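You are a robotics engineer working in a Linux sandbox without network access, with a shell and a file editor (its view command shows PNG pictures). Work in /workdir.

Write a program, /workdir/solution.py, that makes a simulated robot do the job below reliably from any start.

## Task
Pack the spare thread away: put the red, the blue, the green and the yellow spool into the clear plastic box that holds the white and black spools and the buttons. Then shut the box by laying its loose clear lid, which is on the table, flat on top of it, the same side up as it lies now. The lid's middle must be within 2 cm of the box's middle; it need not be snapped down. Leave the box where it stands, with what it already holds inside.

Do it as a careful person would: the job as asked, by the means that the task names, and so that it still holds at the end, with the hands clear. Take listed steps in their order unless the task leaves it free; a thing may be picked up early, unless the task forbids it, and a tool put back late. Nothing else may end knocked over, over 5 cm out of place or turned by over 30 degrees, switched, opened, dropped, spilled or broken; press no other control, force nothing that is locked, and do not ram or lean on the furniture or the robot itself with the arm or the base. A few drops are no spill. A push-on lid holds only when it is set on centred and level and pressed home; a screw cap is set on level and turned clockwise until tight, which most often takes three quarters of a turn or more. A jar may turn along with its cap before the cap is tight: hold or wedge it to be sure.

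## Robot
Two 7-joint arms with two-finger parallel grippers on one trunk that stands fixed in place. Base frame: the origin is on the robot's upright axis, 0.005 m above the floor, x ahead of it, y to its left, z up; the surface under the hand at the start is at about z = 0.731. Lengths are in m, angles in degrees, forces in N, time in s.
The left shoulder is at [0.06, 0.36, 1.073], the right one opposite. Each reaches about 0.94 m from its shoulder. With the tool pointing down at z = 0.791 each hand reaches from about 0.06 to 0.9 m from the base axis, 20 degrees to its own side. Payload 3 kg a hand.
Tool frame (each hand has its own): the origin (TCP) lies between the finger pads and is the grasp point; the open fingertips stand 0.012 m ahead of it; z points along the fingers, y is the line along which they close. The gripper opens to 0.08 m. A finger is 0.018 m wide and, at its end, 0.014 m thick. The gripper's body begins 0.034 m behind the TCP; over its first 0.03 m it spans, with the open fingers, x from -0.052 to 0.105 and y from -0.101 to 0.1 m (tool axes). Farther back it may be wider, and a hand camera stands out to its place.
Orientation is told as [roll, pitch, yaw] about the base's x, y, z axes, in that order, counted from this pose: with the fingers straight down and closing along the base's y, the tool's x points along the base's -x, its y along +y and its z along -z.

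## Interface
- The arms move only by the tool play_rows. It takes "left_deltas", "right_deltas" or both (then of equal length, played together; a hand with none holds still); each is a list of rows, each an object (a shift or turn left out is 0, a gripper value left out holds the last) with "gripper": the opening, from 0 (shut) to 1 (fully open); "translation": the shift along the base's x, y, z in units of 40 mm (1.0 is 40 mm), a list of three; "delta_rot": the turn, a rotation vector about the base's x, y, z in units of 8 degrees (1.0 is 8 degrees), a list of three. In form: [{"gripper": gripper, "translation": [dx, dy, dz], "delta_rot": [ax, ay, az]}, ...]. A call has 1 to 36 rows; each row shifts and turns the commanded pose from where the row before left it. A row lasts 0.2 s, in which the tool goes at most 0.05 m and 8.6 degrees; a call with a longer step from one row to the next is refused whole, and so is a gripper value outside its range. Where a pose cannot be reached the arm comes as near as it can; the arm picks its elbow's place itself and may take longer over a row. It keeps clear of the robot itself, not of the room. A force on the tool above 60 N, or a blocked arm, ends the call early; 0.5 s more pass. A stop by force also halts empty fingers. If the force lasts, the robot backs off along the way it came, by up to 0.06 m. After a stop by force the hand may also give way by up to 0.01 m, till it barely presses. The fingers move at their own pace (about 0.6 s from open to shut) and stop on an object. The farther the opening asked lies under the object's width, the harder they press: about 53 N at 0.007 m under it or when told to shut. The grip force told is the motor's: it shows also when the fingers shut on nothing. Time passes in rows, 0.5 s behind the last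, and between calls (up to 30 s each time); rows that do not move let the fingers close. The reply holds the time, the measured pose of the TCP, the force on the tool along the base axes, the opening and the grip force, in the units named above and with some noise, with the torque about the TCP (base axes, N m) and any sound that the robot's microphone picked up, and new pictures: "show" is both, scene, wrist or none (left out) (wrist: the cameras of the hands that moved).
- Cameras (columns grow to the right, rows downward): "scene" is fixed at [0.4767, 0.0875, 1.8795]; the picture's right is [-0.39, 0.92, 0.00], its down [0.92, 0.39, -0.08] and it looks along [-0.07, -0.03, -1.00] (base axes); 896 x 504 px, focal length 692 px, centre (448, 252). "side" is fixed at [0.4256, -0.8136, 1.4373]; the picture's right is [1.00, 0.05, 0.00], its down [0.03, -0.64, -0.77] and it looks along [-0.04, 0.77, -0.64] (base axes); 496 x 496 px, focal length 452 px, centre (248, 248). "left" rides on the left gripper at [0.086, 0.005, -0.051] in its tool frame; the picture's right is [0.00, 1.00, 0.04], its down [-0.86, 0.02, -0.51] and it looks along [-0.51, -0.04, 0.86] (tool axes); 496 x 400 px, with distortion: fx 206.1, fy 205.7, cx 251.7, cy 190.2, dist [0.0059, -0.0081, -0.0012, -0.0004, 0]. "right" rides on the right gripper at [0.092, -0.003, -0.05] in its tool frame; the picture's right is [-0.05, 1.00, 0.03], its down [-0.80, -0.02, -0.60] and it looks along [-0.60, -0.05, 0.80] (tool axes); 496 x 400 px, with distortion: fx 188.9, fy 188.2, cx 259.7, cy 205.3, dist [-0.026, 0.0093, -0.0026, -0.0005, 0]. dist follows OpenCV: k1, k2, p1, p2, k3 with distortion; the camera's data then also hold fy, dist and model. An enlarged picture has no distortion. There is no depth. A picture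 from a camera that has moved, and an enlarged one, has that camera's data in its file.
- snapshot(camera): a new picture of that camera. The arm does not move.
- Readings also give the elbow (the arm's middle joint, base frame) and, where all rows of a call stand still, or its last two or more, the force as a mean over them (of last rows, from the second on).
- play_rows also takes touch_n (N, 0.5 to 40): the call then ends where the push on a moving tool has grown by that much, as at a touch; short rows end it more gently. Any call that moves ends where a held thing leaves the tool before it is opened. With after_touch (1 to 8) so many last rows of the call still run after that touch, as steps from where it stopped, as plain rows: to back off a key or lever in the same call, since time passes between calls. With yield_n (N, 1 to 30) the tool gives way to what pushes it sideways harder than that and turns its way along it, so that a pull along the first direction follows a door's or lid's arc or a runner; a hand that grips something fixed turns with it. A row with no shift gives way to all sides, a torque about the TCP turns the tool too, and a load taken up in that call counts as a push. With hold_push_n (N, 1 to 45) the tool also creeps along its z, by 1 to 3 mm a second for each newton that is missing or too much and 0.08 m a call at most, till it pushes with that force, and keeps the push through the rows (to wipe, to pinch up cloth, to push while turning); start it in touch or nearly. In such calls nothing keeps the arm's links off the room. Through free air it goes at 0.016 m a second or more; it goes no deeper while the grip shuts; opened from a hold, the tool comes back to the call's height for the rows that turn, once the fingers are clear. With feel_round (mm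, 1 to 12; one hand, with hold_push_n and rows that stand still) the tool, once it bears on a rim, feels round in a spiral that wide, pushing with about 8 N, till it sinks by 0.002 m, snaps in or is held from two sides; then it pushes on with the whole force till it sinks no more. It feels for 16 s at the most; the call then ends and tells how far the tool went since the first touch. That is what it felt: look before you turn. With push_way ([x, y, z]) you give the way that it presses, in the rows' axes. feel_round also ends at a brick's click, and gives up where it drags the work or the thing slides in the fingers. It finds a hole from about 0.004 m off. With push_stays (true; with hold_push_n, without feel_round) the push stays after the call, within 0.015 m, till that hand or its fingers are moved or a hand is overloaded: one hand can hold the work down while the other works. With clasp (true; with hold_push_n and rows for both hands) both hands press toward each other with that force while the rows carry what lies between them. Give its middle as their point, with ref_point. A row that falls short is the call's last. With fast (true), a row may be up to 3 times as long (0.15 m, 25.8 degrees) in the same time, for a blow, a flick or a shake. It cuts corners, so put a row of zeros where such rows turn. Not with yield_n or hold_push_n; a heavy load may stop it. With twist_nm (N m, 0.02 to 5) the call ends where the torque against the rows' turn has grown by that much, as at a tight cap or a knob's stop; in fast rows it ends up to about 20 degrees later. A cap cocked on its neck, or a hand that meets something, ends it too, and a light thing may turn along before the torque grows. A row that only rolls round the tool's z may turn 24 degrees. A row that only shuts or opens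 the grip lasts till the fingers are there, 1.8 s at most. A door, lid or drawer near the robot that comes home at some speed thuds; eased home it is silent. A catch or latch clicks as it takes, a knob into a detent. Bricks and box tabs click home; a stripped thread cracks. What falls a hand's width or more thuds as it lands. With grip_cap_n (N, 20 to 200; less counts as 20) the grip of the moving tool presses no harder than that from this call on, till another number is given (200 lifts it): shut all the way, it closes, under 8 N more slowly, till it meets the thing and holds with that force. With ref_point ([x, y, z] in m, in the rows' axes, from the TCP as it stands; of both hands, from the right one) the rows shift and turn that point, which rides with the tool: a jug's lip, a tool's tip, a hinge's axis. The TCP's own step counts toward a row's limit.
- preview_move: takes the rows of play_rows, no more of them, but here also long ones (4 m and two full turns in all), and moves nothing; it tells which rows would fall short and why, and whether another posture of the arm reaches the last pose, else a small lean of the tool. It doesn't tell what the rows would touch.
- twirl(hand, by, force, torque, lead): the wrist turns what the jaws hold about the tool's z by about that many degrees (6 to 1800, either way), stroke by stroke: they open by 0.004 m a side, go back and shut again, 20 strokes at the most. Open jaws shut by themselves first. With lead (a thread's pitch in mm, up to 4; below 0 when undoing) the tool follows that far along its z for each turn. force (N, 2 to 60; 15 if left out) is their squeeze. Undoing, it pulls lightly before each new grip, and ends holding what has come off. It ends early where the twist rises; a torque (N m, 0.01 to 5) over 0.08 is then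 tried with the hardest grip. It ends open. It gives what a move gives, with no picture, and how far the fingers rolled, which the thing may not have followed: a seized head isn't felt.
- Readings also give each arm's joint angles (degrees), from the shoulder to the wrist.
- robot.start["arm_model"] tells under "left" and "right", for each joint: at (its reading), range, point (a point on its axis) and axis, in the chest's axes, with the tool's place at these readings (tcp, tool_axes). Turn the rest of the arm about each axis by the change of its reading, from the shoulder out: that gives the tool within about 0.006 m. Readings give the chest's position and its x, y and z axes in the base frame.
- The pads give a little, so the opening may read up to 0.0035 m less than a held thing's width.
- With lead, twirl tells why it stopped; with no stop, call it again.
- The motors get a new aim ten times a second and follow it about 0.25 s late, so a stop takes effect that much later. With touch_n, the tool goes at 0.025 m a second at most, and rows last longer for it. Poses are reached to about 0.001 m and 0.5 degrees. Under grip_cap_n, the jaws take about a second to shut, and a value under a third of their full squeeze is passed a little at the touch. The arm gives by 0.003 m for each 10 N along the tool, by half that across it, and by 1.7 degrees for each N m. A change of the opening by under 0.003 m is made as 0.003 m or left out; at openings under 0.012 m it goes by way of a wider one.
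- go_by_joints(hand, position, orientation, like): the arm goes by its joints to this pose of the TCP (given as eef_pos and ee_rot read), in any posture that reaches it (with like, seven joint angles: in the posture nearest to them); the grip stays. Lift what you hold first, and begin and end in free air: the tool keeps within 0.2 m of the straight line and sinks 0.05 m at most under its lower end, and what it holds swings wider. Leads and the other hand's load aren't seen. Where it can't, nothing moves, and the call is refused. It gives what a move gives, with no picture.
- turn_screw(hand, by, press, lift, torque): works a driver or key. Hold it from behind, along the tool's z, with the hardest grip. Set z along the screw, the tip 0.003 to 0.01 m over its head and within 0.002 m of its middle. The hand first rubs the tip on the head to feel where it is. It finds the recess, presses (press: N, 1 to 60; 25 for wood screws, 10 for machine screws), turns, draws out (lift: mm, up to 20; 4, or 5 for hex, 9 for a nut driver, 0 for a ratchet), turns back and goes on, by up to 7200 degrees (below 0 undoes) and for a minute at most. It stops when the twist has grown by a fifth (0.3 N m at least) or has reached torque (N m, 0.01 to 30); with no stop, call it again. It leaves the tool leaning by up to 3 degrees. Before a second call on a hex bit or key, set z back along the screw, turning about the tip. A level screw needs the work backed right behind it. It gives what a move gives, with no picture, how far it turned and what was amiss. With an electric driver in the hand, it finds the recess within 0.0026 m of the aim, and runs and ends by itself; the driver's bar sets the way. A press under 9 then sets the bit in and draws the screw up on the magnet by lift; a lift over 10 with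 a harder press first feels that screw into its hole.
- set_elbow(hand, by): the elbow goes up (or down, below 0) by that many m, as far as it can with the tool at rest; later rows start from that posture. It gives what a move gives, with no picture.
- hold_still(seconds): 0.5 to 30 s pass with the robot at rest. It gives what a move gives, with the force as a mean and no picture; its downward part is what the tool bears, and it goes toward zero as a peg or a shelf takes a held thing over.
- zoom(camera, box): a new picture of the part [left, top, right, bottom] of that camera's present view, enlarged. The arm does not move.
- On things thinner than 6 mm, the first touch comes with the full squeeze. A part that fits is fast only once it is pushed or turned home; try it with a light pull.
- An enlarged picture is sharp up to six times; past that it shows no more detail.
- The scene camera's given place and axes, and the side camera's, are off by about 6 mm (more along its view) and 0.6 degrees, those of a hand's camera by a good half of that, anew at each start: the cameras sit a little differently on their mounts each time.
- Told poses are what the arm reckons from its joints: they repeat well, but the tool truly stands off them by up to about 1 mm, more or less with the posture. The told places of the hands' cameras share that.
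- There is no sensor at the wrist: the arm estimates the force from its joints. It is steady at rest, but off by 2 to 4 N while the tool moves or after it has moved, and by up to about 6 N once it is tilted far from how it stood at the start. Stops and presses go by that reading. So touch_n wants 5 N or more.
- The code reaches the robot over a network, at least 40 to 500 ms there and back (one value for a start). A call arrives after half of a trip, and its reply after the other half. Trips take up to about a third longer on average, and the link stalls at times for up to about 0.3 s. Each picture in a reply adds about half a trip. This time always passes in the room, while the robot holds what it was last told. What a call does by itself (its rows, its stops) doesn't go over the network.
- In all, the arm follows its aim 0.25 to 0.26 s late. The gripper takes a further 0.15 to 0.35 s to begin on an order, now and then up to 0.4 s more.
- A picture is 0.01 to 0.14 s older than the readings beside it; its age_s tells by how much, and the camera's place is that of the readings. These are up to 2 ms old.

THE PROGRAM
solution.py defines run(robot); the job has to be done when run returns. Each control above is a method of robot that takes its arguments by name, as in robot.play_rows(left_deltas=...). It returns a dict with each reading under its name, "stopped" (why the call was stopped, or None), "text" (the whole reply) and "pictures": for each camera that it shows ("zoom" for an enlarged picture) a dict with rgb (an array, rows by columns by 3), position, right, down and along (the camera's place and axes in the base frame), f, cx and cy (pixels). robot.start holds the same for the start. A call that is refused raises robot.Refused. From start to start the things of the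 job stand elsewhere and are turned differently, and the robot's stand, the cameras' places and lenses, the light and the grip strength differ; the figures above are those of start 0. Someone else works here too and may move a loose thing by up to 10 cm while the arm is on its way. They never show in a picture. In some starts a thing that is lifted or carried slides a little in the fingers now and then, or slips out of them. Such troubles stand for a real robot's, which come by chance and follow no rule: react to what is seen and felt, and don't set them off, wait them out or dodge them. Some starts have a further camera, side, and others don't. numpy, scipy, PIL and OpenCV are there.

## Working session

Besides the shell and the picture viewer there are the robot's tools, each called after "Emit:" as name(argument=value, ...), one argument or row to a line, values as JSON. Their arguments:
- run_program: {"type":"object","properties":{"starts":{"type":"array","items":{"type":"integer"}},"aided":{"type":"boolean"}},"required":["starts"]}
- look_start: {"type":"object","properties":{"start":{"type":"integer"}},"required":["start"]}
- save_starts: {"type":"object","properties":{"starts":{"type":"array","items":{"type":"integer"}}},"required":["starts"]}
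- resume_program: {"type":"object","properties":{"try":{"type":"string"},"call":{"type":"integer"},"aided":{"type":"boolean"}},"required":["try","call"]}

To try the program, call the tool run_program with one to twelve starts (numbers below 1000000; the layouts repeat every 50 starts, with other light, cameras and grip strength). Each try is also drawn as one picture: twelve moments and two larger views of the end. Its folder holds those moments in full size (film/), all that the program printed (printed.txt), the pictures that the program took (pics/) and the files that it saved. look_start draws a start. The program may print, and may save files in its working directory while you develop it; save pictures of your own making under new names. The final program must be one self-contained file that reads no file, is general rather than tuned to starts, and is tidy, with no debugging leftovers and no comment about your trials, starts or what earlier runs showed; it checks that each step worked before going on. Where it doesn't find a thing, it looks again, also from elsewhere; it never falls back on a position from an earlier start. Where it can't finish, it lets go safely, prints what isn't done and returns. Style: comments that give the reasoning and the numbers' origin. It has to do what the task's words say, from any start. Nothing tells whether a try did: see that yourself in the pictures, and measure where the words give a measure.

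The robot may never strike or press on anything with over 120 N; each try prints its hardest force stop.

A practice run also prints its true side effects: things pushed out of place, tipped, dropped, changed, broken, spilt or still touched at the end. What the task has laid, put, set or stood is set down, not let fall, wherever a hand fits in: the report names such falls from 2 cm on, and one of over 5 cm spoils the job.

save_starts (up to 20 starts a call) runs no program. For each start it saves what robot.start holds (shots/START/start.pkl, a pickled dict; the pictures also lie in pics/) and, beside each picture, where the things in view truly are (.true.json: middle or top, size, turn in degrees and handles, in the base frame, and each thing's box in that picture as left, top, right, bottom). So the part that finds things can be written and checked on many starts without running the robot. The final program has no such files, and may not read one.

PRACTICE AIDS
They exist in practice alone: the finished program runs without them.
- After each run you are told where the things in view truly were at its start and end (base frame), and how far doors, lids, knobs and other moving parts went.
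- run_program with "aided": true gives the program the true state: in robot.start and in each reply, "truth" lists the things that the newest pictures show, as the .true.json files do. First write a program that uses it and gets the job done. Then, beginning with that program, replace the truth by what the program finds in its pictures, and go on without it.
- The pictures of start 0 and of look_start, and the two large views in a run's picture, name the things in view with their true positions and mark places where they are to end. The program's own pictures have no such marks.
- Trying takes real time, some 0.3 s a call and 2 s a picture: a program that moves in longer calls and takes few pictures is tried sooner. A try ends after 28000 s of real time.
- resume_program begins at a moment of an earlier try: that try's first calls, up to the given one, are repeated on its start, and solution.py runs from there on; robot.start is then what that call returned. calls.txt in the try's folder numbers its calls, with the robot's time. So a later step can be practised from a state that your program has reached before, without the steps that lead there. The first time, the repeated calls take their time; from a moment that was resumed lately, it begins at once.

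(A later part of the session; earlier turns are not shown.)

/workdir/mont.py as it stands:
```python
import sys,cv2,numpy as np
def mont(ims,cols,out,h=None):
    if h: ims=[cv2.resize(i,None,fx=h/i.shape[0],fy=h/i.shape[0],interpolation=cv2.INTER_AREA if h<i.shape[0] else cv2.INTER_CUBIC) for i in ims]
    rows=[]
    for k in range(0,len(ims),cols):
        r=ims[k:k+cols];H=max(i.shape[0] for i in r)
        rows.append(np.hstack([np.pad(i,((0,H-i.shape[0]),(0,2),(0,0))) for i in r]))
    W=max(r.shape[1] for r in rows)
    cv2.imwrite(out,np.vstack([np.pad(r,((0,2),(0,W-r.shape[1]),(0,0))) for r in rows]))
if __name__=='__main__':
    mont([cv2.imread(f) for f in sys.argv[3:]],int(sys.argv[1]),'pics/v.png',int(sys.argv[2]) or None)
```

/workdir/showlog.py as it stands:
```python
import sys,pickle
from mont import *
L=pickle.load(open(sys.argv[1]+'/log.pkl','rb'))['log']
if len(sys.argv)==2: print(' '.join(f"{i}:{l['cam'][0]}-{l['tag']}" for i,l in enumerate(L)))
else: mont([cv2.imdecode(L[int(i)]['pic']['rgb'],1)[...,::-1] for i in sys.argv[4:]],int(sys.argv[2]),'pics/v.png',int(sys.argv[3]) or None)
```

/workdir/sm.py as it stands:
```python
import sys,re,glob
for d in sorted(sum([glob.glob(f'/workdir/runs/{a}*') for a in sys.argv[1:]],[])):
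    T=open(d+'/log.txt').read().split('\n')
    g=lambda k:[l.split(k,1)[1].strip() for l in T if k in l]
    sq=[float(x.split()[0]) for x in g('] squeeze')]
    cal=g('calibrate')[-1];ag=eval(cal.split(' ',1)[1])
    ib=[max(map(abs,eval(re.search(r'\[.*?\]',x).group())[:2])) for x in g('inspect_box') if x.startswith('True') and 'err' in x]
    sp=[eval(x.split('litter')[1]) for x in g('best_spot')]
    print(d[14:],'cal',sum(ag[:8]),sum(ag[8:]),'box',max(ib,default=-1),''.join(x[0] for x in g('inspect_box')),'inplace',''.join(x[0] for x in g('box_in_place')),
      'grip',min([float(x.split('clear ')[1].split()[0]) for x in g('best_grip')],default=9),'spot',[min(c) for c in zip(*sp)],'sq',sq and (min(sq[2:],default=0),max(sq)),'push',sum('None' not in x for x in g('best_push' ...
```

Emit:
run_program(
  starts=[20,22,24,25,26,27,28,29],
)

```text
start 20: the program ran to its end; ended at 420 s after 239 calls; force stops 0; side effects: none; picture: runs/016_start20/film.png
truly, at the start (base frame, m): thread spool middle [0.612, 0.476, 0.751], turned 84.0 degrees; clear sewing box middle [0.509, 0.012, 0.765], turned 84.0 degrees; thread spool middle [0.536, 0.39, 0.751], turned 56.0 degrees; thread spool middle [0.474, 0.482, 0.751], turned -11.0 degrees; thread spool middle [0.528, 0.448, 0.751], turned -140.0 degrees; sewing box lid middle [0.436, -0.302, 0.733], turned -92.0 degrees; thread spool middle [0.49, 0.014, 0.755], turned 84.0 degrees; thread spool middle [0.539, -0.03, 0.755], turned 84.0 degrees; coat button middle [0.5, 0.056, 0.734], turned 84.0 degrees; coat button middle [0.503, 0.088, 0.734], turned 84.0 degrees; coat button middle [0.543, 0.052, 0.734], turned 84.0 degrees; coat button middle [0.546, 0.083, 0.734], turned 84.0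 degrees; scrap tray middle [0.728, 0.399, 0.743], turned -90.0 degrees; scrap circuit board middle [0.728, 0.4, 0.734], turned -90.0 degrees; scrap circuit board middle [0.729, 0.346, 0.734], turned -90.0 degrees
truly, at the end (base frame, m): thread spool middle [0.469, 0.065, 0.755], turned 112.0 degrees; clear sewing box middle [0.509, 0.013, 0.765], turned 84.0 degrees; thread spool middle [0.487, -0.023, 0.755], turned 36.0 degrees; thread spool middle [0.493, -0.055, 0.755], turned -80.0 degrees; thread spool middle [0.523, 0.028, 0.755], turned 120.0 degrees; sewing box lid middle [0.509, 0.013, 0.802], turned -96.0 degrees
truly, parts that move: multimeter dial turns from 0 (shut) to 100 (open) degrees: 0 at the start, 0 to 0 on the way, 0 at the end; kitchen scale tare button slides from 0 (shut) to 2 (open) mm: -0 at the start, -0 to -0 on the way, -0 at the end

start 22: the program ran to its end; ended at 424 s after 222 calls; force stops 0; side effects: none; picture: runs/016_start22/film.png
truly, at the start (base frame, m): thread spool middle [0.417, 0.158, 0.728], turned -58.0 degrees; clear sewing box middle [0.528, 0.139, 0.74], turned 81.0 degrees; thread spool middle [0.453, 0.358, 0.728], turned 173.0 degrees; thread spool middle [0.424, 0.454, 0.728], turned 179.0 degrees; thread spool middle [0.525, 0.312, 0.728], turned -131.0 degrees; sewing box lid middle [0.404, -0.352, 0.709], turned -94.0 degrees; lid middle [0.863, -0.066, 0.816], turned -53.0 degrees; thread spool middle [0.554, 0.097, 0.732], turned 81.0 degrees; cleaning brush middle [0.704, -0.019, 0.713], turned -3.0 degrees; star screwdriver middle [0.715, 0.048, 0.71], turned -3.0 degrees; cross-head screwdriver middle [0.741, 0.018, 0.71], turned -4.0 degrees; flat screwdriver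 middle [0.717, 0.074, 0.71], turned 0.0 degrees; thread spool middle [0.509, 0.142, 0.732], turned 81.0 degrees; small steel dish middle [0.739, -0.116, 0.719], turned -94.0 degrees; coat button middle [0.526, 0.214, 0.71], turned 81.0 degrees; coat button middle [0.562, 0.176, 0.71], turned 81.0 degrees
truly, at the end (base frame, m): thread spool middle [0.498, 0.11, 0.732], turned -48.0 degrees; clear sewing box middle [0.528, 0.141, 0.74], turned 81.0 degrees; thread spool middle [0.55, 0.137, 0.732], turned 172.0 degrees; thread spool middle [0.51, 0.07, 0.732], turned 109.0 degrees; thread spool middle [0.492, 0.186, 0.732], turned -50.0 degrees; sewing box lid middle [0.528, 0.141, 0.776], turned -99.0 degrees
truly, parts that move: multimeter dial turns from 0 (shut) to 100 (open) degrees: 0 at the start, 0 to 0 on the way, 0 at the end; soldering station switch turns from 0 (shut) to 16 (open) degrees: -0 at the start, -0 to -0 on the way, -0 at the end

start 24: the program ran to its end; ended at 390 s after 223 calls; force stops 0; side effects: none; picture: runs/016_start24/film.png
truly, at the start (base frame, m): thread spool middle [0.425, 0.402, 0.73], turned 120.0 degrees; clear sewing box middle [0.591, 0.22, 0.742], turned -98.0 degrees; thread spool middle [0.422, 0.246, 0.73], turned -82.0 degrees; thread spool middle [0.569, 0.469, 0.73], turned 156.0 degrees; thread spool middle [0.444, 0.494, 0.73], turned -68.0 degrees; sewing box lid middle [0.456, -0.273, 0.711], turned -91.0 degrees; thread spool middle [0.564, 0.261, 0.734], turned -98.0 degrees; coat button middle [0.553, 0.151, 0.712], turned -98.0 degrees; coat button middle [0.557, 0.181, 0.712], turned -98.0 degrees; scrap tray middle [0.729, 0.438, 0.721], turned -104.0 degrees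; coat button middle [0.595, 0.145, 0.712], turned -98.0 degrees; scrap circuit board middle [0.73, 0.439, 0.712], turned -104.0 degrees; scrap circuit board middle [0.717, 0.388, 0.712], turned -104.0 degrees; scrap circuit board middle [0.742, 0.491, 0.712], turned -104.0 degrees; coat button middle [0.599, 0.175, 0.712], turned -98.0 degrees; thread spool middle [0.61, 0.217, 0.734], turned -98.0 degrees
truly, at the end (base frame, m): thread spool middle [0.564, 0.217, 0.734], turned 119.0 degrees; clear sewing box middle [0.589, 0.219, 0.742], turned -97.0 degrees; thread spool middle [0.601, 0.286, 0.734], turned -163.0 degrees; thread spool middle [0.624, 0.169, 0.734], turned 178.0 degrees; thread spool middle [0.609, 0.257, 0.734], turned -98.0 degrees; sewing box lid middle [0.59, 0.219, 0.779], turned -97.0 degrees
truly, parts that move: multimeter dial turns from 0 (shut) to 100 (open) degrees: 0 at the start, 0 to 0 on the way, 0 at the end; soldering station switch turns from 0 (shut) to 16 (open) degrees: -0 at the start, -0 to -0 on the way, -0 at the end

start 25: the program ran to its end; ended at 476 s after 225 calls; force stops 0; side effects: none; picture: runs/016_start25/film.png
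truly, at the start (base frame, m): thread spool middle [0.402, 0.505, 0.756], turned 72.0 degrees; clear sewing box middle [0.517, 0.27, 0.769], turned -73.0 degrees; thread spool middle [0.385, 0.284, 0.756], turned -13.0 degrees; thread spool middle [0.388, 0.344, 0.756], turned -163.0 degrees; thread spool middle [0.405, 0.448, 0.756], turned 80.0 degrees; sewing box lid middle [0.47, -0.249, 0.737], turned -85.0 degrees; coat button middle [0.51, 0.189, 0.738], turned -73.0 degrees; thread spool middle [0.473, 0.297, 0.76], turned -73.0 degrees; coat button middle [0.552, 0.202, 0.738], turned -73.0 degrees; coat button middle [0.501, 0.22, 0.738], turned -73.0 degrees; coat button middle [0.543, 0.232, 0.738], turned -73.0 degrees; thread spool middle [0.535, 0.275, 0.76], turned -73.0 degrees; cross-head screwdriver middle [0.728, 0.169, 0.738], turned -5.0 degrees; cleaning brush middle [0.736, 0.113, 0.741], turned 12.0 degrees; flat screwdriver middle [0.711, 0.243, 0.738], turned 18.0 degrees; star screwdriver middle [0.75, 0.209, 0.738], turned 0.0 degrees
truly, at the end (base frame, m): thread spool middle [0.521, 0.314, 0.76], turned 74.0 degrees; clear sewing box middle [0.516, 0.271, 0.769], turned -73.0 degrees; thread spool middle [0.497, 0.341, 0.76], turned -62.0 degrees; thread spool middle [0.495, 0.253, 0.76], turned -152.0 degrees; thread spool middle [0.524, 0.214, 0.76], turned 79.0 degrees; sewing box lid middle [0.516, 0.272, 0.806], turned -73.0 degrees
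truly, parts that move: multimeter dial turns from 0 (shut) to 100 (open) degrees: 0 at the start, 0 to 0 on the way, 0 at the end

start 26: the program ran to its end; ended at 398 s after 224 calls; force stops 0; side effects: none; picture: runs/016_start26/film.png
truly, at the start (base frame, m): thread spool middle [0.571, 0.144, 0.824], turned 127.0 degrees; clear sewing box middle [0.519, -0.011, 0.838], turned 154.0 degrees; thread spool middle [0.427, 0.165, 0.824], turned -95.0 degrees; thread spool middle [0.5, 0.267, 0.824], turned -75.0 degrees; thread spool middle [0.488, 0.371, 0.824], turned 118.0 degrees; sewing box lid middle [0.419, -0.437, 0.803], turned -95.0 degrees; black test lead plug middle [0.724, -0.382, 0.838], turned -95.0 degrees; red test lead plug middle [0.721, -0.416, 0.838], turned -95.0 degrees; multimeter dial middle [0.778, -0.404, 0.834], turned to 0.0 degrees (shut 0.0, open 100.0); black test lead middle [0.794, -0.284, 0.804]; lid middle [0.958, -0.181, 0.923], turned -146.0 degrees; thread spool middle [0.51, -0.03, 0.828], turned 154.0 degrees; small steel dish middle [0.832, -0.183, 0.813], turned -106.0 degrees; thread spool middle [0.573, 0.004, 0.828], turned 154.0 degrees; cleaning brush middle [0.792, -0.095, 0.807], turned -10.0 degrees; multimeter middle [0.78, -0.404, 0.814], turned -95.0 degrees
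truly, at the end (base frame, m): thread spool middle [0.547, -0.067, 0.828], turned 126.0 degrees; clear sewing box middle [0.519, -0.009, 0.838], turned 154.0 degrees; thread spool middle [0.586, -0.048, 0.828], turned -52.0 degrees; thread spool middle [0.51, 0.011, 0.828], turned -116.0 degrees; thread spool middle [0.452, -0.028, 0.828], turned 35.0 degrees; sewing box lid middle [0.519, -0.009, 0.878], turned -26.0 degrees; pen middle [0.159, 0.976, 1.003], turned -5.0 degrees; repair ticket middle [0.013, 0.989, 0.998], turned -5.0 degrees
truly, parts that move: multimeter dial turns from 0 (shut) to 100 (open) degrees: 0 at the start, 0 to 0 on the way, 0 at the end

start 27: the program ran to its end; ended at 438 s after 255 calls; force stops 0; side effects: none; picture: runs/016_start27/film.png
truly, at the start (base frame, m): thread spool middle [0.606, 0.316, 0.733], turned -176.0 degrees; clear sewing box middle [0.554, 0.025, 0.744], turned 99.0 degrees; thread spool middle [0.475, 0.214, 0.733], turned -129.0 degrees; thread spool middle [0.428, 0.262, 0.733], turned -39.0 degrees; thread spool middle [0.568, 0.533, 0.733], turned -56.0 degrees; sewing box lid middle [0.462, -0.26, 0.713], turned -87.0 degrees; thread spool middle [0.592, -0.007, 0.737], turned 99.0 degrees; thread spool middle [0.536, 0.022, 0.737], turned 99.0 degrees; coat button middle [0.534, 0.064, 0.714], turned 99.0 degrees; coat button middle [0.575, 0.07, 0.714], turned 99.0 degrees; black test lead plug middle [0.723, -0.176, 0.744], turned -87.0 degrees; coat button middle [0.529, 0.094, 0.714], turned 99.0 degrees; red test lead plug middle [0.724, -0.206, 0.744], turned -87.0 degrees; coat button middle [0.57, 0.101, 0.714], turned 99.0 degrees; scrap tray middle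 [0.731, 0.454, 0.723], turned -73.0 degrees; scrap circuit board middle [0.731, 0.455, 0.714], turned -73.0 degrees
truly, at the end (base frame, m): thread spool middle [0.551, 0.082, 0.737], turned -176.0 degrees; clear sewing box middle [0.554, 0.025, 0.744], turned 100.0 degrees; thread spool middle [0.56, 0.046, 0.737], turned -179.0 degrees; thread spool middle [0.56, -0.044, 0.737], turned -68.0 degrees; thread spool middle [0.549, -0.009, 0.737], turned -75.0 degrees; sewing box lid middle [0.554, 0.025, 0.779], turned -81.0 degrees
truly, parts that move: multimeter dial turns from 0 (shut) to 100 (open) degrees: 0 at the start, 0 to 0 on the way, 0 at the end; kitchen scale tare button slides from 0 (shut) to 2 (open) mm: -0 at the start, -0 to -0 on the way, -0 at the end; sim card drawer slides from 0 (shut) to 93 (open) mm: 0 at the start, 0 to 0 on the way, 0 at the end; loudspeaker drawer slides from 0 (shut) to 93 (open) mm: 0 at the start, 0 to 0 on the way, 0 at the end

start 28: the program ran to its end; ended at 392 s after 224 calls; force stops 0; side effects: none; picture: runs/016_start28/film.png
truly, at the start (base frame, m): thread spool middle [0.363, 0.404, 0.737], turned -86.0 degrees; clear sewing box middle [0.451, 0.022, 0.747], turned -22.0 degrees; thread spool middle [0.378, 0.177, 0.737], turned 89.0 degrees; thread spool middle [0.458, 0.298, 0.737], turned 160.0 degrees; thread spool middle [0.54, 0.227, 0.737], turned 93.0 degrees; sewing box lid middle [0.367, -0.351, 0.717], turned -92.0 degrees; lid middle [0.787, -0.126, 0.822], turned -118.0 degrees; isopropyl alcohol bottle middle [0.787, -0.126, 0.77], turned -118.0 degrees; small steel dish middle [0.679, -0.104, 0.726], turned -80.0 degrees; cleaning brush middle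 [0.669, -0.034, 0.72], turned -2.0 degrees; black test lead middle [0.691, -0.205, 0.718]; black test lead plug middle [0.634, -0.292, 0.747], turned -92.0 degrees; cross-head screwdriver middle [0.656, 0.021, 0.718], turned -8.0 degrees; black test probe middle [0.721, -0.249, 0.718], turned -2.0 degrees; multimeter dial middle [0.683, -0.308, 0.744], turned to 0.0 degrees (shut 0.0, open 100.0); red test lead plug middle [0.633, -0.321, 0.747], turned -92.0 degrees
truly, at the end (base frame, m): thread spool middle [0.5, -0.006, 0.74], turned -86.0 degrees; clear sewing box middle [0.451, 0.022, 0.747], turned -22.0 degrees; thread spool middle [0.395, 0.051, 0.74], turned 128.0 degrees; thread spool middle [0.431, 0.079, 0.74], turned 110.0 degrees; thread spool middle [0.463, 0.007, 0.74], turned 64.0 degrees; sewing box lid middle [0.451, 0.022, 0.783], turned -22.0 degrees; pen middle [0.129, 0.941, 0.893], turned 42.0 degrees
truly, parts that move: multimeter dial turns from 0 (shut) to 100 (open) degrees: 0 at the start, 0 to 0 on the way, 0 at the end; kitchen scale tare button slides from 0 (shut) to 2 (open) mm: -0 at the start, -0 to -0 on the way, -0 at the end

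start 29: the program ran to its end; ended at 464 s after 224 calls; force stops 0; side effects: none; picture: runs/016_start29/film.png
truly, at the start (base frame, m): thread spool middle [0.442, 0.353, 0.817], turned -94.0 degrees; clear sewing box middle [0.459, 0.118, 0.832], turned 178.0 degrees; thread spool middle [0.377, 0.329, 0.817], turned 147.0 degrees; thread spool middle [0.407, 0.265, 0.817], turned 170.0 degrees; thread spool middle [0.564, 0.262, 0.817], turned -41.0 degrees; sewing box lid middle [0.362, -0.416, 0.797], turned -94.0 degrees; thread spool middle [0.458, 0.097, 0.821], turned 178.0 degrees; coat button middle [0.412, 0.104, 0.799], turned 178.0 degrees; coat button middle [0.377, 0.105, 0.799], turned 178.0 degrees; thread spool middle [0.502, 0.153, 0.821], turned 178.0 degrees; coat button middle [0.413, 0.151, 0.799], turned 178.0 degrees; coat button middle [0.379, 0.152, 0.799], turned 178.0 degrees; scrap circuit board middle [0.633, 0.332, 0.798], turned -147.0 degrees; scrap tray middle [0.681, 0.364, 0.808], turned -147.0 degrees; scrap circuit board middle [0.682, 0.364, 0.798], turned -147.0 degrees; cross-head screwdriver middle [0.69, -0.002, 0.798], turned -4.0 degrees
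truly, at the end (base frame, m): thread spool middle [0.406, 0.074, 0.821], turned -144.0 degrees; clear sewing box middle [0.459, 0.117, 0.832], turned 178.0 degrees; thread spool middle [0.444, 0.135, 0.821], turned 147.0 degrees; thread spool middle [0.534, 0.107, 0.821], turned -111.0 degrees; thread spool middle [0.51, 0.07, 0.821], turned -41.0 degrees; sewing box lid middle [0.459, 0.117, 0.872], turned -2.0 degrees; repair ticket middle [-0.058, 0.993, 0.991], turned -4.0 degrees
truly, parts that move: kitchen scale tare button slides from 0 (shut) to 2 (open) mm: -0 at the start, -0 to -0 on the way, -0 at the end; multimeter dial turns from 0 (shut) to 100 (open) degrees: 0 at the start, 0 to 0 on the way, 0 at the end
```

```bash
cd /workdir; python sm.py 016
```

```text
016_start20 cal 522 524 box -1 TTTTT inplace TTTTT grip 0.019 spot [0.01, 0.014, 0.009, 0.006] sq (19.2, 22.5) push 1 lid ['[-2.0, 2.0, 0.0]'] match 0.96
016_start22 cal 345 740 box -1 TTTTT inplace TTTTT grip 0.012 spot [0.014, 0.014, 0.008, 0.006] sq (16.7, 22.4) push 0 lid ['[0.0, 0.0, 0.0]'] match 0.93
016_start24 cal 388 498 box -1 TTTTT inplace TTTTT grip 0.016 spot [0.01, 0.013, 0.009, 0.007] sq (17.2, 22.3) push 0 lid ['[-2.0, 0.0, 2.0]'] match 0.95
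016_start25 cal 299 362 box -1 TTTTT inplace TTTTT grip 0.012 spot [0.014, 0.014, 0.011, 0.004] sq (17.4, 22.4) push 0 lid ['[-4.0, 2.0, 0.0]'] match 0.97
016_start26 cal 694 797 box -1 TTTTT inplace TTTTFT grip 0.012 spot [0.015, 0.014, 0.011, 0.007] sq (18.2, 22.7) push 0 lid ['[-4.0, 2.0, 0.0]'] match 0.96
016_start27 cal 710 622 box -1 TTTTT inplace TTTTT grip 0.039 spot [0.008, 0.014, 0.008, 0.002] sq (17.5, 22.5) push 1 lid ['[0.0, -0.0, 0.0]'] match 0.97
016_start28 cal 754 805 box -1 TTTTT inplace TTTTT grip 0.012 spot [0.012, 0.012, 0.007, 0.004] sq (16.3, 23.6) push 0 lid ['[-2.0, 0.0, 0.0]'] match 0.98
016_start29 cal 408 1042 box -1 TTTTT inplace TTTTFT grip 0.014 spot [0.018, 0.016, 0.011, 0.007] sq (15.9, 20.0) push 0 lid ['[-4.0, 0.0, 0.0]'] match 0.96
```

```bash
cd /workdir; for d in runs/01[3-6]*; do n=$(grep -c best_grip $d/log.txt); [ $n -ne 4 ] && echo $d $n; done; grep "note_spools\|best_grip\|find_lid\|best_push" runs/016_start27/log.txt | cut -c1-150; python showlog.py runs/016_start27 | cut -c560-1000
```

```text
49|85.0 [17] note_spools g(0.428,0.262) b(0.475,0.214) y(0.568,0.532) r(0.606,0.315)
50|85.0 [18] note_spools g(0.428,0.262) b(0.475,0.214)
50|85.0 [18] best_grip g(0.428,0.262) left [0.428, 0.262, 0.745] -60 -1.0 clear 0.043 [0.32, -45.08]
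56|94.8 [19] note_spools g(0.428,0.262)
59|97.7 [20] note_spools g(0.428,0.261)
78|133.1 [23] best_grip b(0.475,0.214) left [0.475, 0.214, 0.745] -65 -1.0 clear 0.039 [0.37, -45.6]
84|141.9 [24] note_spools b(0.475,0.214)
87|144.9 [25] note_spools b(0.475,0.214)
106|179.4 [28] best_grip y(0.568,0.532) left [0.568, 0.532, 0.745] -25 -1.0 clear 0.099 [0.46, -43.72]
112|188.8 [29] note_spools y(0.567,0.532)
115|191.8 [30] note_spools y(0.568,0.532)
134|228.8 [33] best_grip r(0.606,0.315) left [0.606, 0.315, 0.745] -50 -1.0 clear 0.082 [0.48, -45.32]
140|237.7 [34] note_spools r(0.605,0.316)
143|240.6 [35] note_spools r(0.605,0.316)
177|300.3 [43] find_lid [0.4611, -0.261, 92.8806, 0.2101]
177|300.3 [43] best_push 0.014 ('right', [0.455, -0.14, 0.724], [0.002, -0.036, 0.0], -0.82, 0.001)
202|347.1 [48] find_lid [0.4628, -0.2864, 92.9506, 0.21]
202|347.1 [48] best_push 0.0 None
ct_box 39:s-find_lid 40:l-find_lid 41:l-find_lid 42:r-find_lid 43:r-find_lid 44:s-find_lid 45:l-find_lid 46:l-find_lid 47:r-find_lid 48:r-find_lid 49:l-reach_round 50:r-reach_round 51:l-reach_round 52:r-reach_round 53:s-box_in_place 54:l-close_box 55:l-close_box
```

```bash
cd /workdir && ls && cat build.sh && wc -l src/*.py && cat src/a_geom.py src/b_calib.py src/c_colour.py
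```

```text
aided.py
base.py
build.sh
dev.py
ds.py
ed.py
exp1.py
exp_clasp.py
hook_lid.py
lay.py
lib.py
mont.py
pics
runs
shots
showlog.py
sm.py
solution.py
src
src_bak1
start0
summ.py
t1.py
t10.py
t11.py
t12.py
t13.py
t14.py
t15.py
t16.py
t17.py
t18.py
t19.py
t2.py
t20.py
t21.py
t3.py
t4.py
t5.py
t6.py
t7.py
t8.py
t9.py
t_cal.py
#!/bin/bash
# build.sh [dev [hookfile]]
cd /workdir; cat src/*.py > solution.py
if [ "$1" = dev ]; then
  if [ -n "$2" ]; then sed "/#HOOK/r $2" dev.py >> solution.py; else cat dev.py >> solution.py; fi
fi
python -m pyflakes solution.py 2>/dev/null | head; python -c "import solution"
  124 src/a_geom.py
   75 src/b_calib.py
   29 src/c_colour.py
  166 src/d_clear.py
  112 src/e_spools.py
  161 src/f_arms.py
  167 src/g_plan.py
  348 src/h_job.py
 1182 total
from collections import namedtuple
from itertools import islice, product
from operator import itemgetter

import cv2
import numpy as np
from scipy import ndimage
from scipy.optimize import least_squares
from scipy.spatial.transform import Rotation

HANDS = ("left", "right")
OTHER = {"left": "right", "right": "left"}
SIDE = {"left": 1, "right": -1}
SHOULDER = {hand: np.array([0.06, 0.36 * SIDE[hand], 1.073]) for hand in HANDS}
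DOWN = np.diag([-1.0, 1.0, -1.0])  # tool axes at roll = pitch = yaw = 0
UP = np.array([0.0, 0.0, 1.0])
SIGNS = np.array([[1, 1], [1, -1], [-1, -1], [-1, 1]])
OPEN = 0.08  # the gripper's full opening
GRIP_FORCE = 35  # ample for a spool of a few grams, and short of the full squeeze
CLASP_FORCE = 20  # on the lid's edges: well over the 4 N by which the force estimate may be off

# The things keep their proportions while their sizes vary, so shapes are shares of the length.
Shape = namedtuple("Shape", "width height")
BOX = Shape(width=0.682, height=0.341)
LID = Shape(width=0.692, height=0.040)
CORNER = 0.07  # the rounded corners
LID_TO_BOX = 1.022  # the lid's skirt goes round the rim
BOX_LENGTHS = np.linspace(0.196, 0.244, 13)  # 0.22 m, give or take the stated 8 percent and some more
BOX_FLOOR = 0.004  # its thickness
SPOOL_HEIGHT = 0.227  # 0.05 m beside a box of 0.22 m
SPOOL_RADIUS = 0.25  # of the spool's height

WOOD_TINT = np.array([0.09, 0.33])  # of the pale table top under white light; see tint()
# The three main directions in which the wood's (logarithmic) colour varies, each divided by how much it does.
UNLIKE_GRAIN = np.array([[0.6, -0.78, 0.19], [-0.63, -0.32, 0.71], [0.49, 0.54, 0.68]]) / [[0.007], [0.015], [0.07]]
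# Each thread's first hue, span of hues and least strength of tint. Yellow has the wood's hue but is much stronger.
THREADS = {"red": (-30, 82, 0.3), "blue": (215, 85, 0.17), "green": (115, 85, 0.17), "yellow": (58, 47, 0.52)}


# ---------------------------------------------------------------- geometry

def turn(axis, degrees):
    return Rotation.from_euler(axis, degrees, degrees=True).as_matrix()


def turn2(degrees):
    c, s = np.cos(np.radians(degrees)), np.sin(np.radians(degrees))
    return np.array([[c, -s], [s, c]])


def tool_axes(yaw, pitch=0.0):
    """Fingers down, the camera on the side opposite to `yaw`; a pitch below 0 leans the hand that way."""
    return turn("z", yaw) @ turn("y", pitch) @ DOWN


def at_height(xy, z):
    xy = np.asarray(xy, float)[..., :2]
    return np.concatenate([xy, np.full(xy.shape[:-1] + (1,), z)], -1)


def ring(n):
    a = np.arange(n) * 2 * np.pi / n
    return np.c_[np.cos(a), np.sin(a)]


def length(v):
    return np.linalg.norm(v, axis=-1)


class Grid:
    """A level patch of the room as a picture: rows run along x, columns along y."""

    def __init__(self, centre, half, cell):
        self.cell = cell
        n = np.round(np.broadcast_to(half, 2) / cell).astype(int)
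        self.origin = np.asarray(centre, float)[:2] - n * cell
        self.xy = self.origin + cell * np.moveaxis(np.indices(2 * n + 1), 0, -1)

    def read(self, image, xy):
        index = (np.asarray(xy) - self.origin) / self.cell
        return ndimage.map_coordinates(image, np.moveaxis(index, -1, 0), order=1, output=np.float32)


class View:
    """An undistorted picture. `mount` is the camera's mounting error (turn, shift), which all
    pictures of that camera share and which the calibration changes in place."""

    def __init__(self, picture, mount):
        self.rgb = picture["rgb"].astype(np.float32)
        self.focal, self.centre = picture["f"], np.array([picture["cx"], picture["cy"]]) - 0.5
        self.told_axes = np.array([picture["right"], picture["down"], picture["along"]]).T
        self.told_place = np.array(picture["position"])
        self.mount = mount

    @property
    def axes(self):
        return self.told_axes @ cv2.Rodrigues(self.mount[:3])[0]

    @property
    def place(self):
        return self.told_place + self.told_axes @ self.mount[3:]

    def pixel(self, points):
        q = (points - self.place) @ self.axes
        return q[..., :2] / np.maximum(q[..., 2:], 1e-3) * self.focal + self.centre

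    def on_plane(self, pixels, z):
        ray = at_height((pixels - self.centre) / self.focal, 1.0) @ self.axes.T
        return self.place[:2] + ray[..., :2] * (z - self.place[2]) / ray[..., 2:]

    def shows(self, pixels):
        return np.all((pixels >= 1) & (pixels <= np.array(self.rgb.shape[1::-1]) - 2), -1)

    def from_above(self, grid, z):
        """The picture laid on the plane at height z, and the mask of what it covers."""
        pixels = self.pixel(at_height(grid.xy, z)).astype(np.float32)
        blur = 0.4 * grid.cell * self.focal / (self.place[2] - z)  # against aliasing
        rgb = cv2.GaussianBlur(self.rgb, (0, 0), blur) if blur > 0.5 else self.rgb
        return cv2.remap(rgb, pixels, None, cv2.INTER_LINEAR, borderMode=cv2.BORDER_REPLICATE), self.shows(pixels)


def smooth(image, sigma):
    return cv2.GaussianBlur(image.astype(np.float32), (0, 0), sigma)


# ------------------------------------------------------------- calibration

def grain(view, grid, z):
    """The fine pattern of the plane, free of light and shade; clipped so that clutter doesn't outweigh wood."""
    rgb, covered = view.from_above(grid, z)
    grey = np.log(rgb.mean(-1) + 10)
    return np.clip(smooth(grey, 1) - smooth(grey, 4), -0.04, 0.04) * covered, covered, rgb


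def rough_table_height(scene, hand, centre):
    """The height at which two cameras see the same pattern, allowing 3 cm for their mounting errors."""
    inner, outer = Grid(centre, 0.21, 0.003), Grid(centre, 0.24, 0.003)
    heights = hand.place[2] - np.arange(0.16, 0.62, 0.005)
    likeness = [cv2.matchTemplate(grain(scene, outer, z)[0], grain(hand, inner, z)[0], cv2.TM_CCORR_NORMED).max()
                for z in heights]
    return heights[np.argmax(likeness)], max(likeness)


def tie_points(a, b, centre, z, slack):
    """Pixels of two views that show the same bit of bare wood, sought `slack` mm around."""
    grid, r = Grid(centre, 0.26, 0.001), 22
    (grain_a, has_a, rgb), (grain_b, has_b, _) = grain(a, grid, z), grain(b, grid, z)
    if (has_a & has_b).mean() < 0.03:
        return np.zeros((0, 2)), np.zeros((0, 2))
    usable = ndimage.minimum_filter(has_a & has_b, 2 * r + 1)
    bare = is_wood(smooth(rgb, 1.2), wood_colour(rgb[has_a & has_b]), 0.6, 0.06)
    usable &= ndimage.uniform_filter(bare.astype(np.float32), 2 * r + 1) > 0.99
    pairs, far = [], r + slack
    for i in range(far, len(usable) - far, r):
        for j in range(far, len(usable) - far, r):
            if not usable[i, j]:
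                continue
            match = cv2.matchTemplate(grain_b[i - far:i + far + 1, j - far:j + far + 1],
                                      grain_a[i - r:i + r + 1, j - r:j + r + 1], cv2.TM_CCOEFF_NORMED)
            u, v = np.unravel_index(match.argmax(), match.shape)
            if match[u, v] > 0.45 and 0 < u < 2 * slack and 0 < v < 2 * slack:
                shift = np.array([u + vertex(*match[u - 1:u + 2, v]), v + vertex(*match[u, v - 1:v + 2])]) - slack
                pairs.append((grid.xy[i, j], grid.xy[i, j] + shift * grid.cell))
    pairs = at_height(np.reshape(pairs, (-1, 2, 2)), z)
    return a.pixel(pairs[:, 0]), b.pixel(pairs[:, 1])


def vertex(before, peak, after):
    """Where a parabola through three samples peaks, counted from the middle one."""
    return 0.5 * (before - after) / np.minimum(before - 2 * peak + after, -1e-9)


def calibrate(pairs, mounts, z):
    """Adjust the mounts and the table's height till all pairs (view, view, place) agree on the wood.

    The hand cameras look from several known poses, which ties everything to the arms' own frame.
    Gives the height and, for each pair, the number of ties that agree within a millimetre."""
    names = list(mounts)
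    # Stated mounting errors: 0.6 degrees and 6 mm (more along the view), a good half of that on the hands.
    spread = np.concatenate([np.array([0.01, 0.01, 0.01, 0.006, 0.006, 0.012]) * (0.6 if n in HANDS else 1)
                             for n in names])
    x = np.concatenate([mounts[n] for n in names] + [[z]])

    def gaps(x):
        for k, name in enumerate(names):
            mounts[name][:] = x[6 * k:6 * k + 6]
        return [a.on_plane(pa, x[-1]) - b.on_plane(pb, x[-1]) for (a, b, _), (pa, pb) in zip(pairs, ties)]

    for slack, scales in ((36, (0.01, 0.003, 0.001)), (5, (0.001, 0.0006))):
        ties = [tie_points(a, b, centre, x[-1], slack) for a, b, centre in pairs]
        for scale in scales:
            # False matches lose their weight step by step. The ties of one picture share the arm's
            # error of up to a millimetre, so each counts as if it were good to only 2 mm.
            weight = 1 / np.sqrt(1 + (length(np.concatenate(gaps(x))) / scale) ** 2)[:, None] / 0.002
            x = least_squares(lambda x: np.r_[(np.concatenate(gaps(x)) * weight).ravel(), x[:-1] / spread],
                              x, x_scale=0.01, max_nfev=6).x
        agreeing = [int((length(g) < 0.001).sum()) for g in gaps(x)]
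    return x[-1], agreeing


# ------------------------------------------------------------------ colour

def tint(rgb):
    """Colour without brightness: (red against green, yellow against blue) of the logarithms."""
    r, g, b = np.moveaxis(np.log(rgb + 8), -1, 0)
    return np.stack([(r - g) / 2 ** 0.5, (r + g - 2 * b) / 6 ** 0.5], -1)


def wood_colour(pixels):
    """The table top's colour: brighter than the floor, and yellower than the white arms or anything clear."""
    pixels = pixels.reshape(-1, 3)[::5]
    pixels = pixels[pixels.mean(-1) >= 0.55 * np.percentile(pixels.mean(-1), 80)]
    yellow = tint(pixels)[:, 1]
    low, high = np.percentile(yellow, [55, 85])
    return np.median(pixels[(yellow >= low) & (yellow <= high)], 0)


def saturation(rgb, wood):
    """How much of the wood's tint a pixel has: 1 for bare wood, 0 for grey."""
    return tint(rgb) @ tint(wood) / length(tint(wood)) ** 2


def is_wood(rgb, wood, palest, hue_slack):
    """Wood has one hue however it is lit. Clear plastic makes it paler and adds a little of the room's colour."""
    share = saturation(rgb, wood)
    off_hue = length(tint(rgb) - share[..., None] * tint(wood))
    return (off_hue < hue_slack) & (share > palest) & (share < 1.7) & (rgb.mean(-1) > 0.5 * wood.mean())
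```

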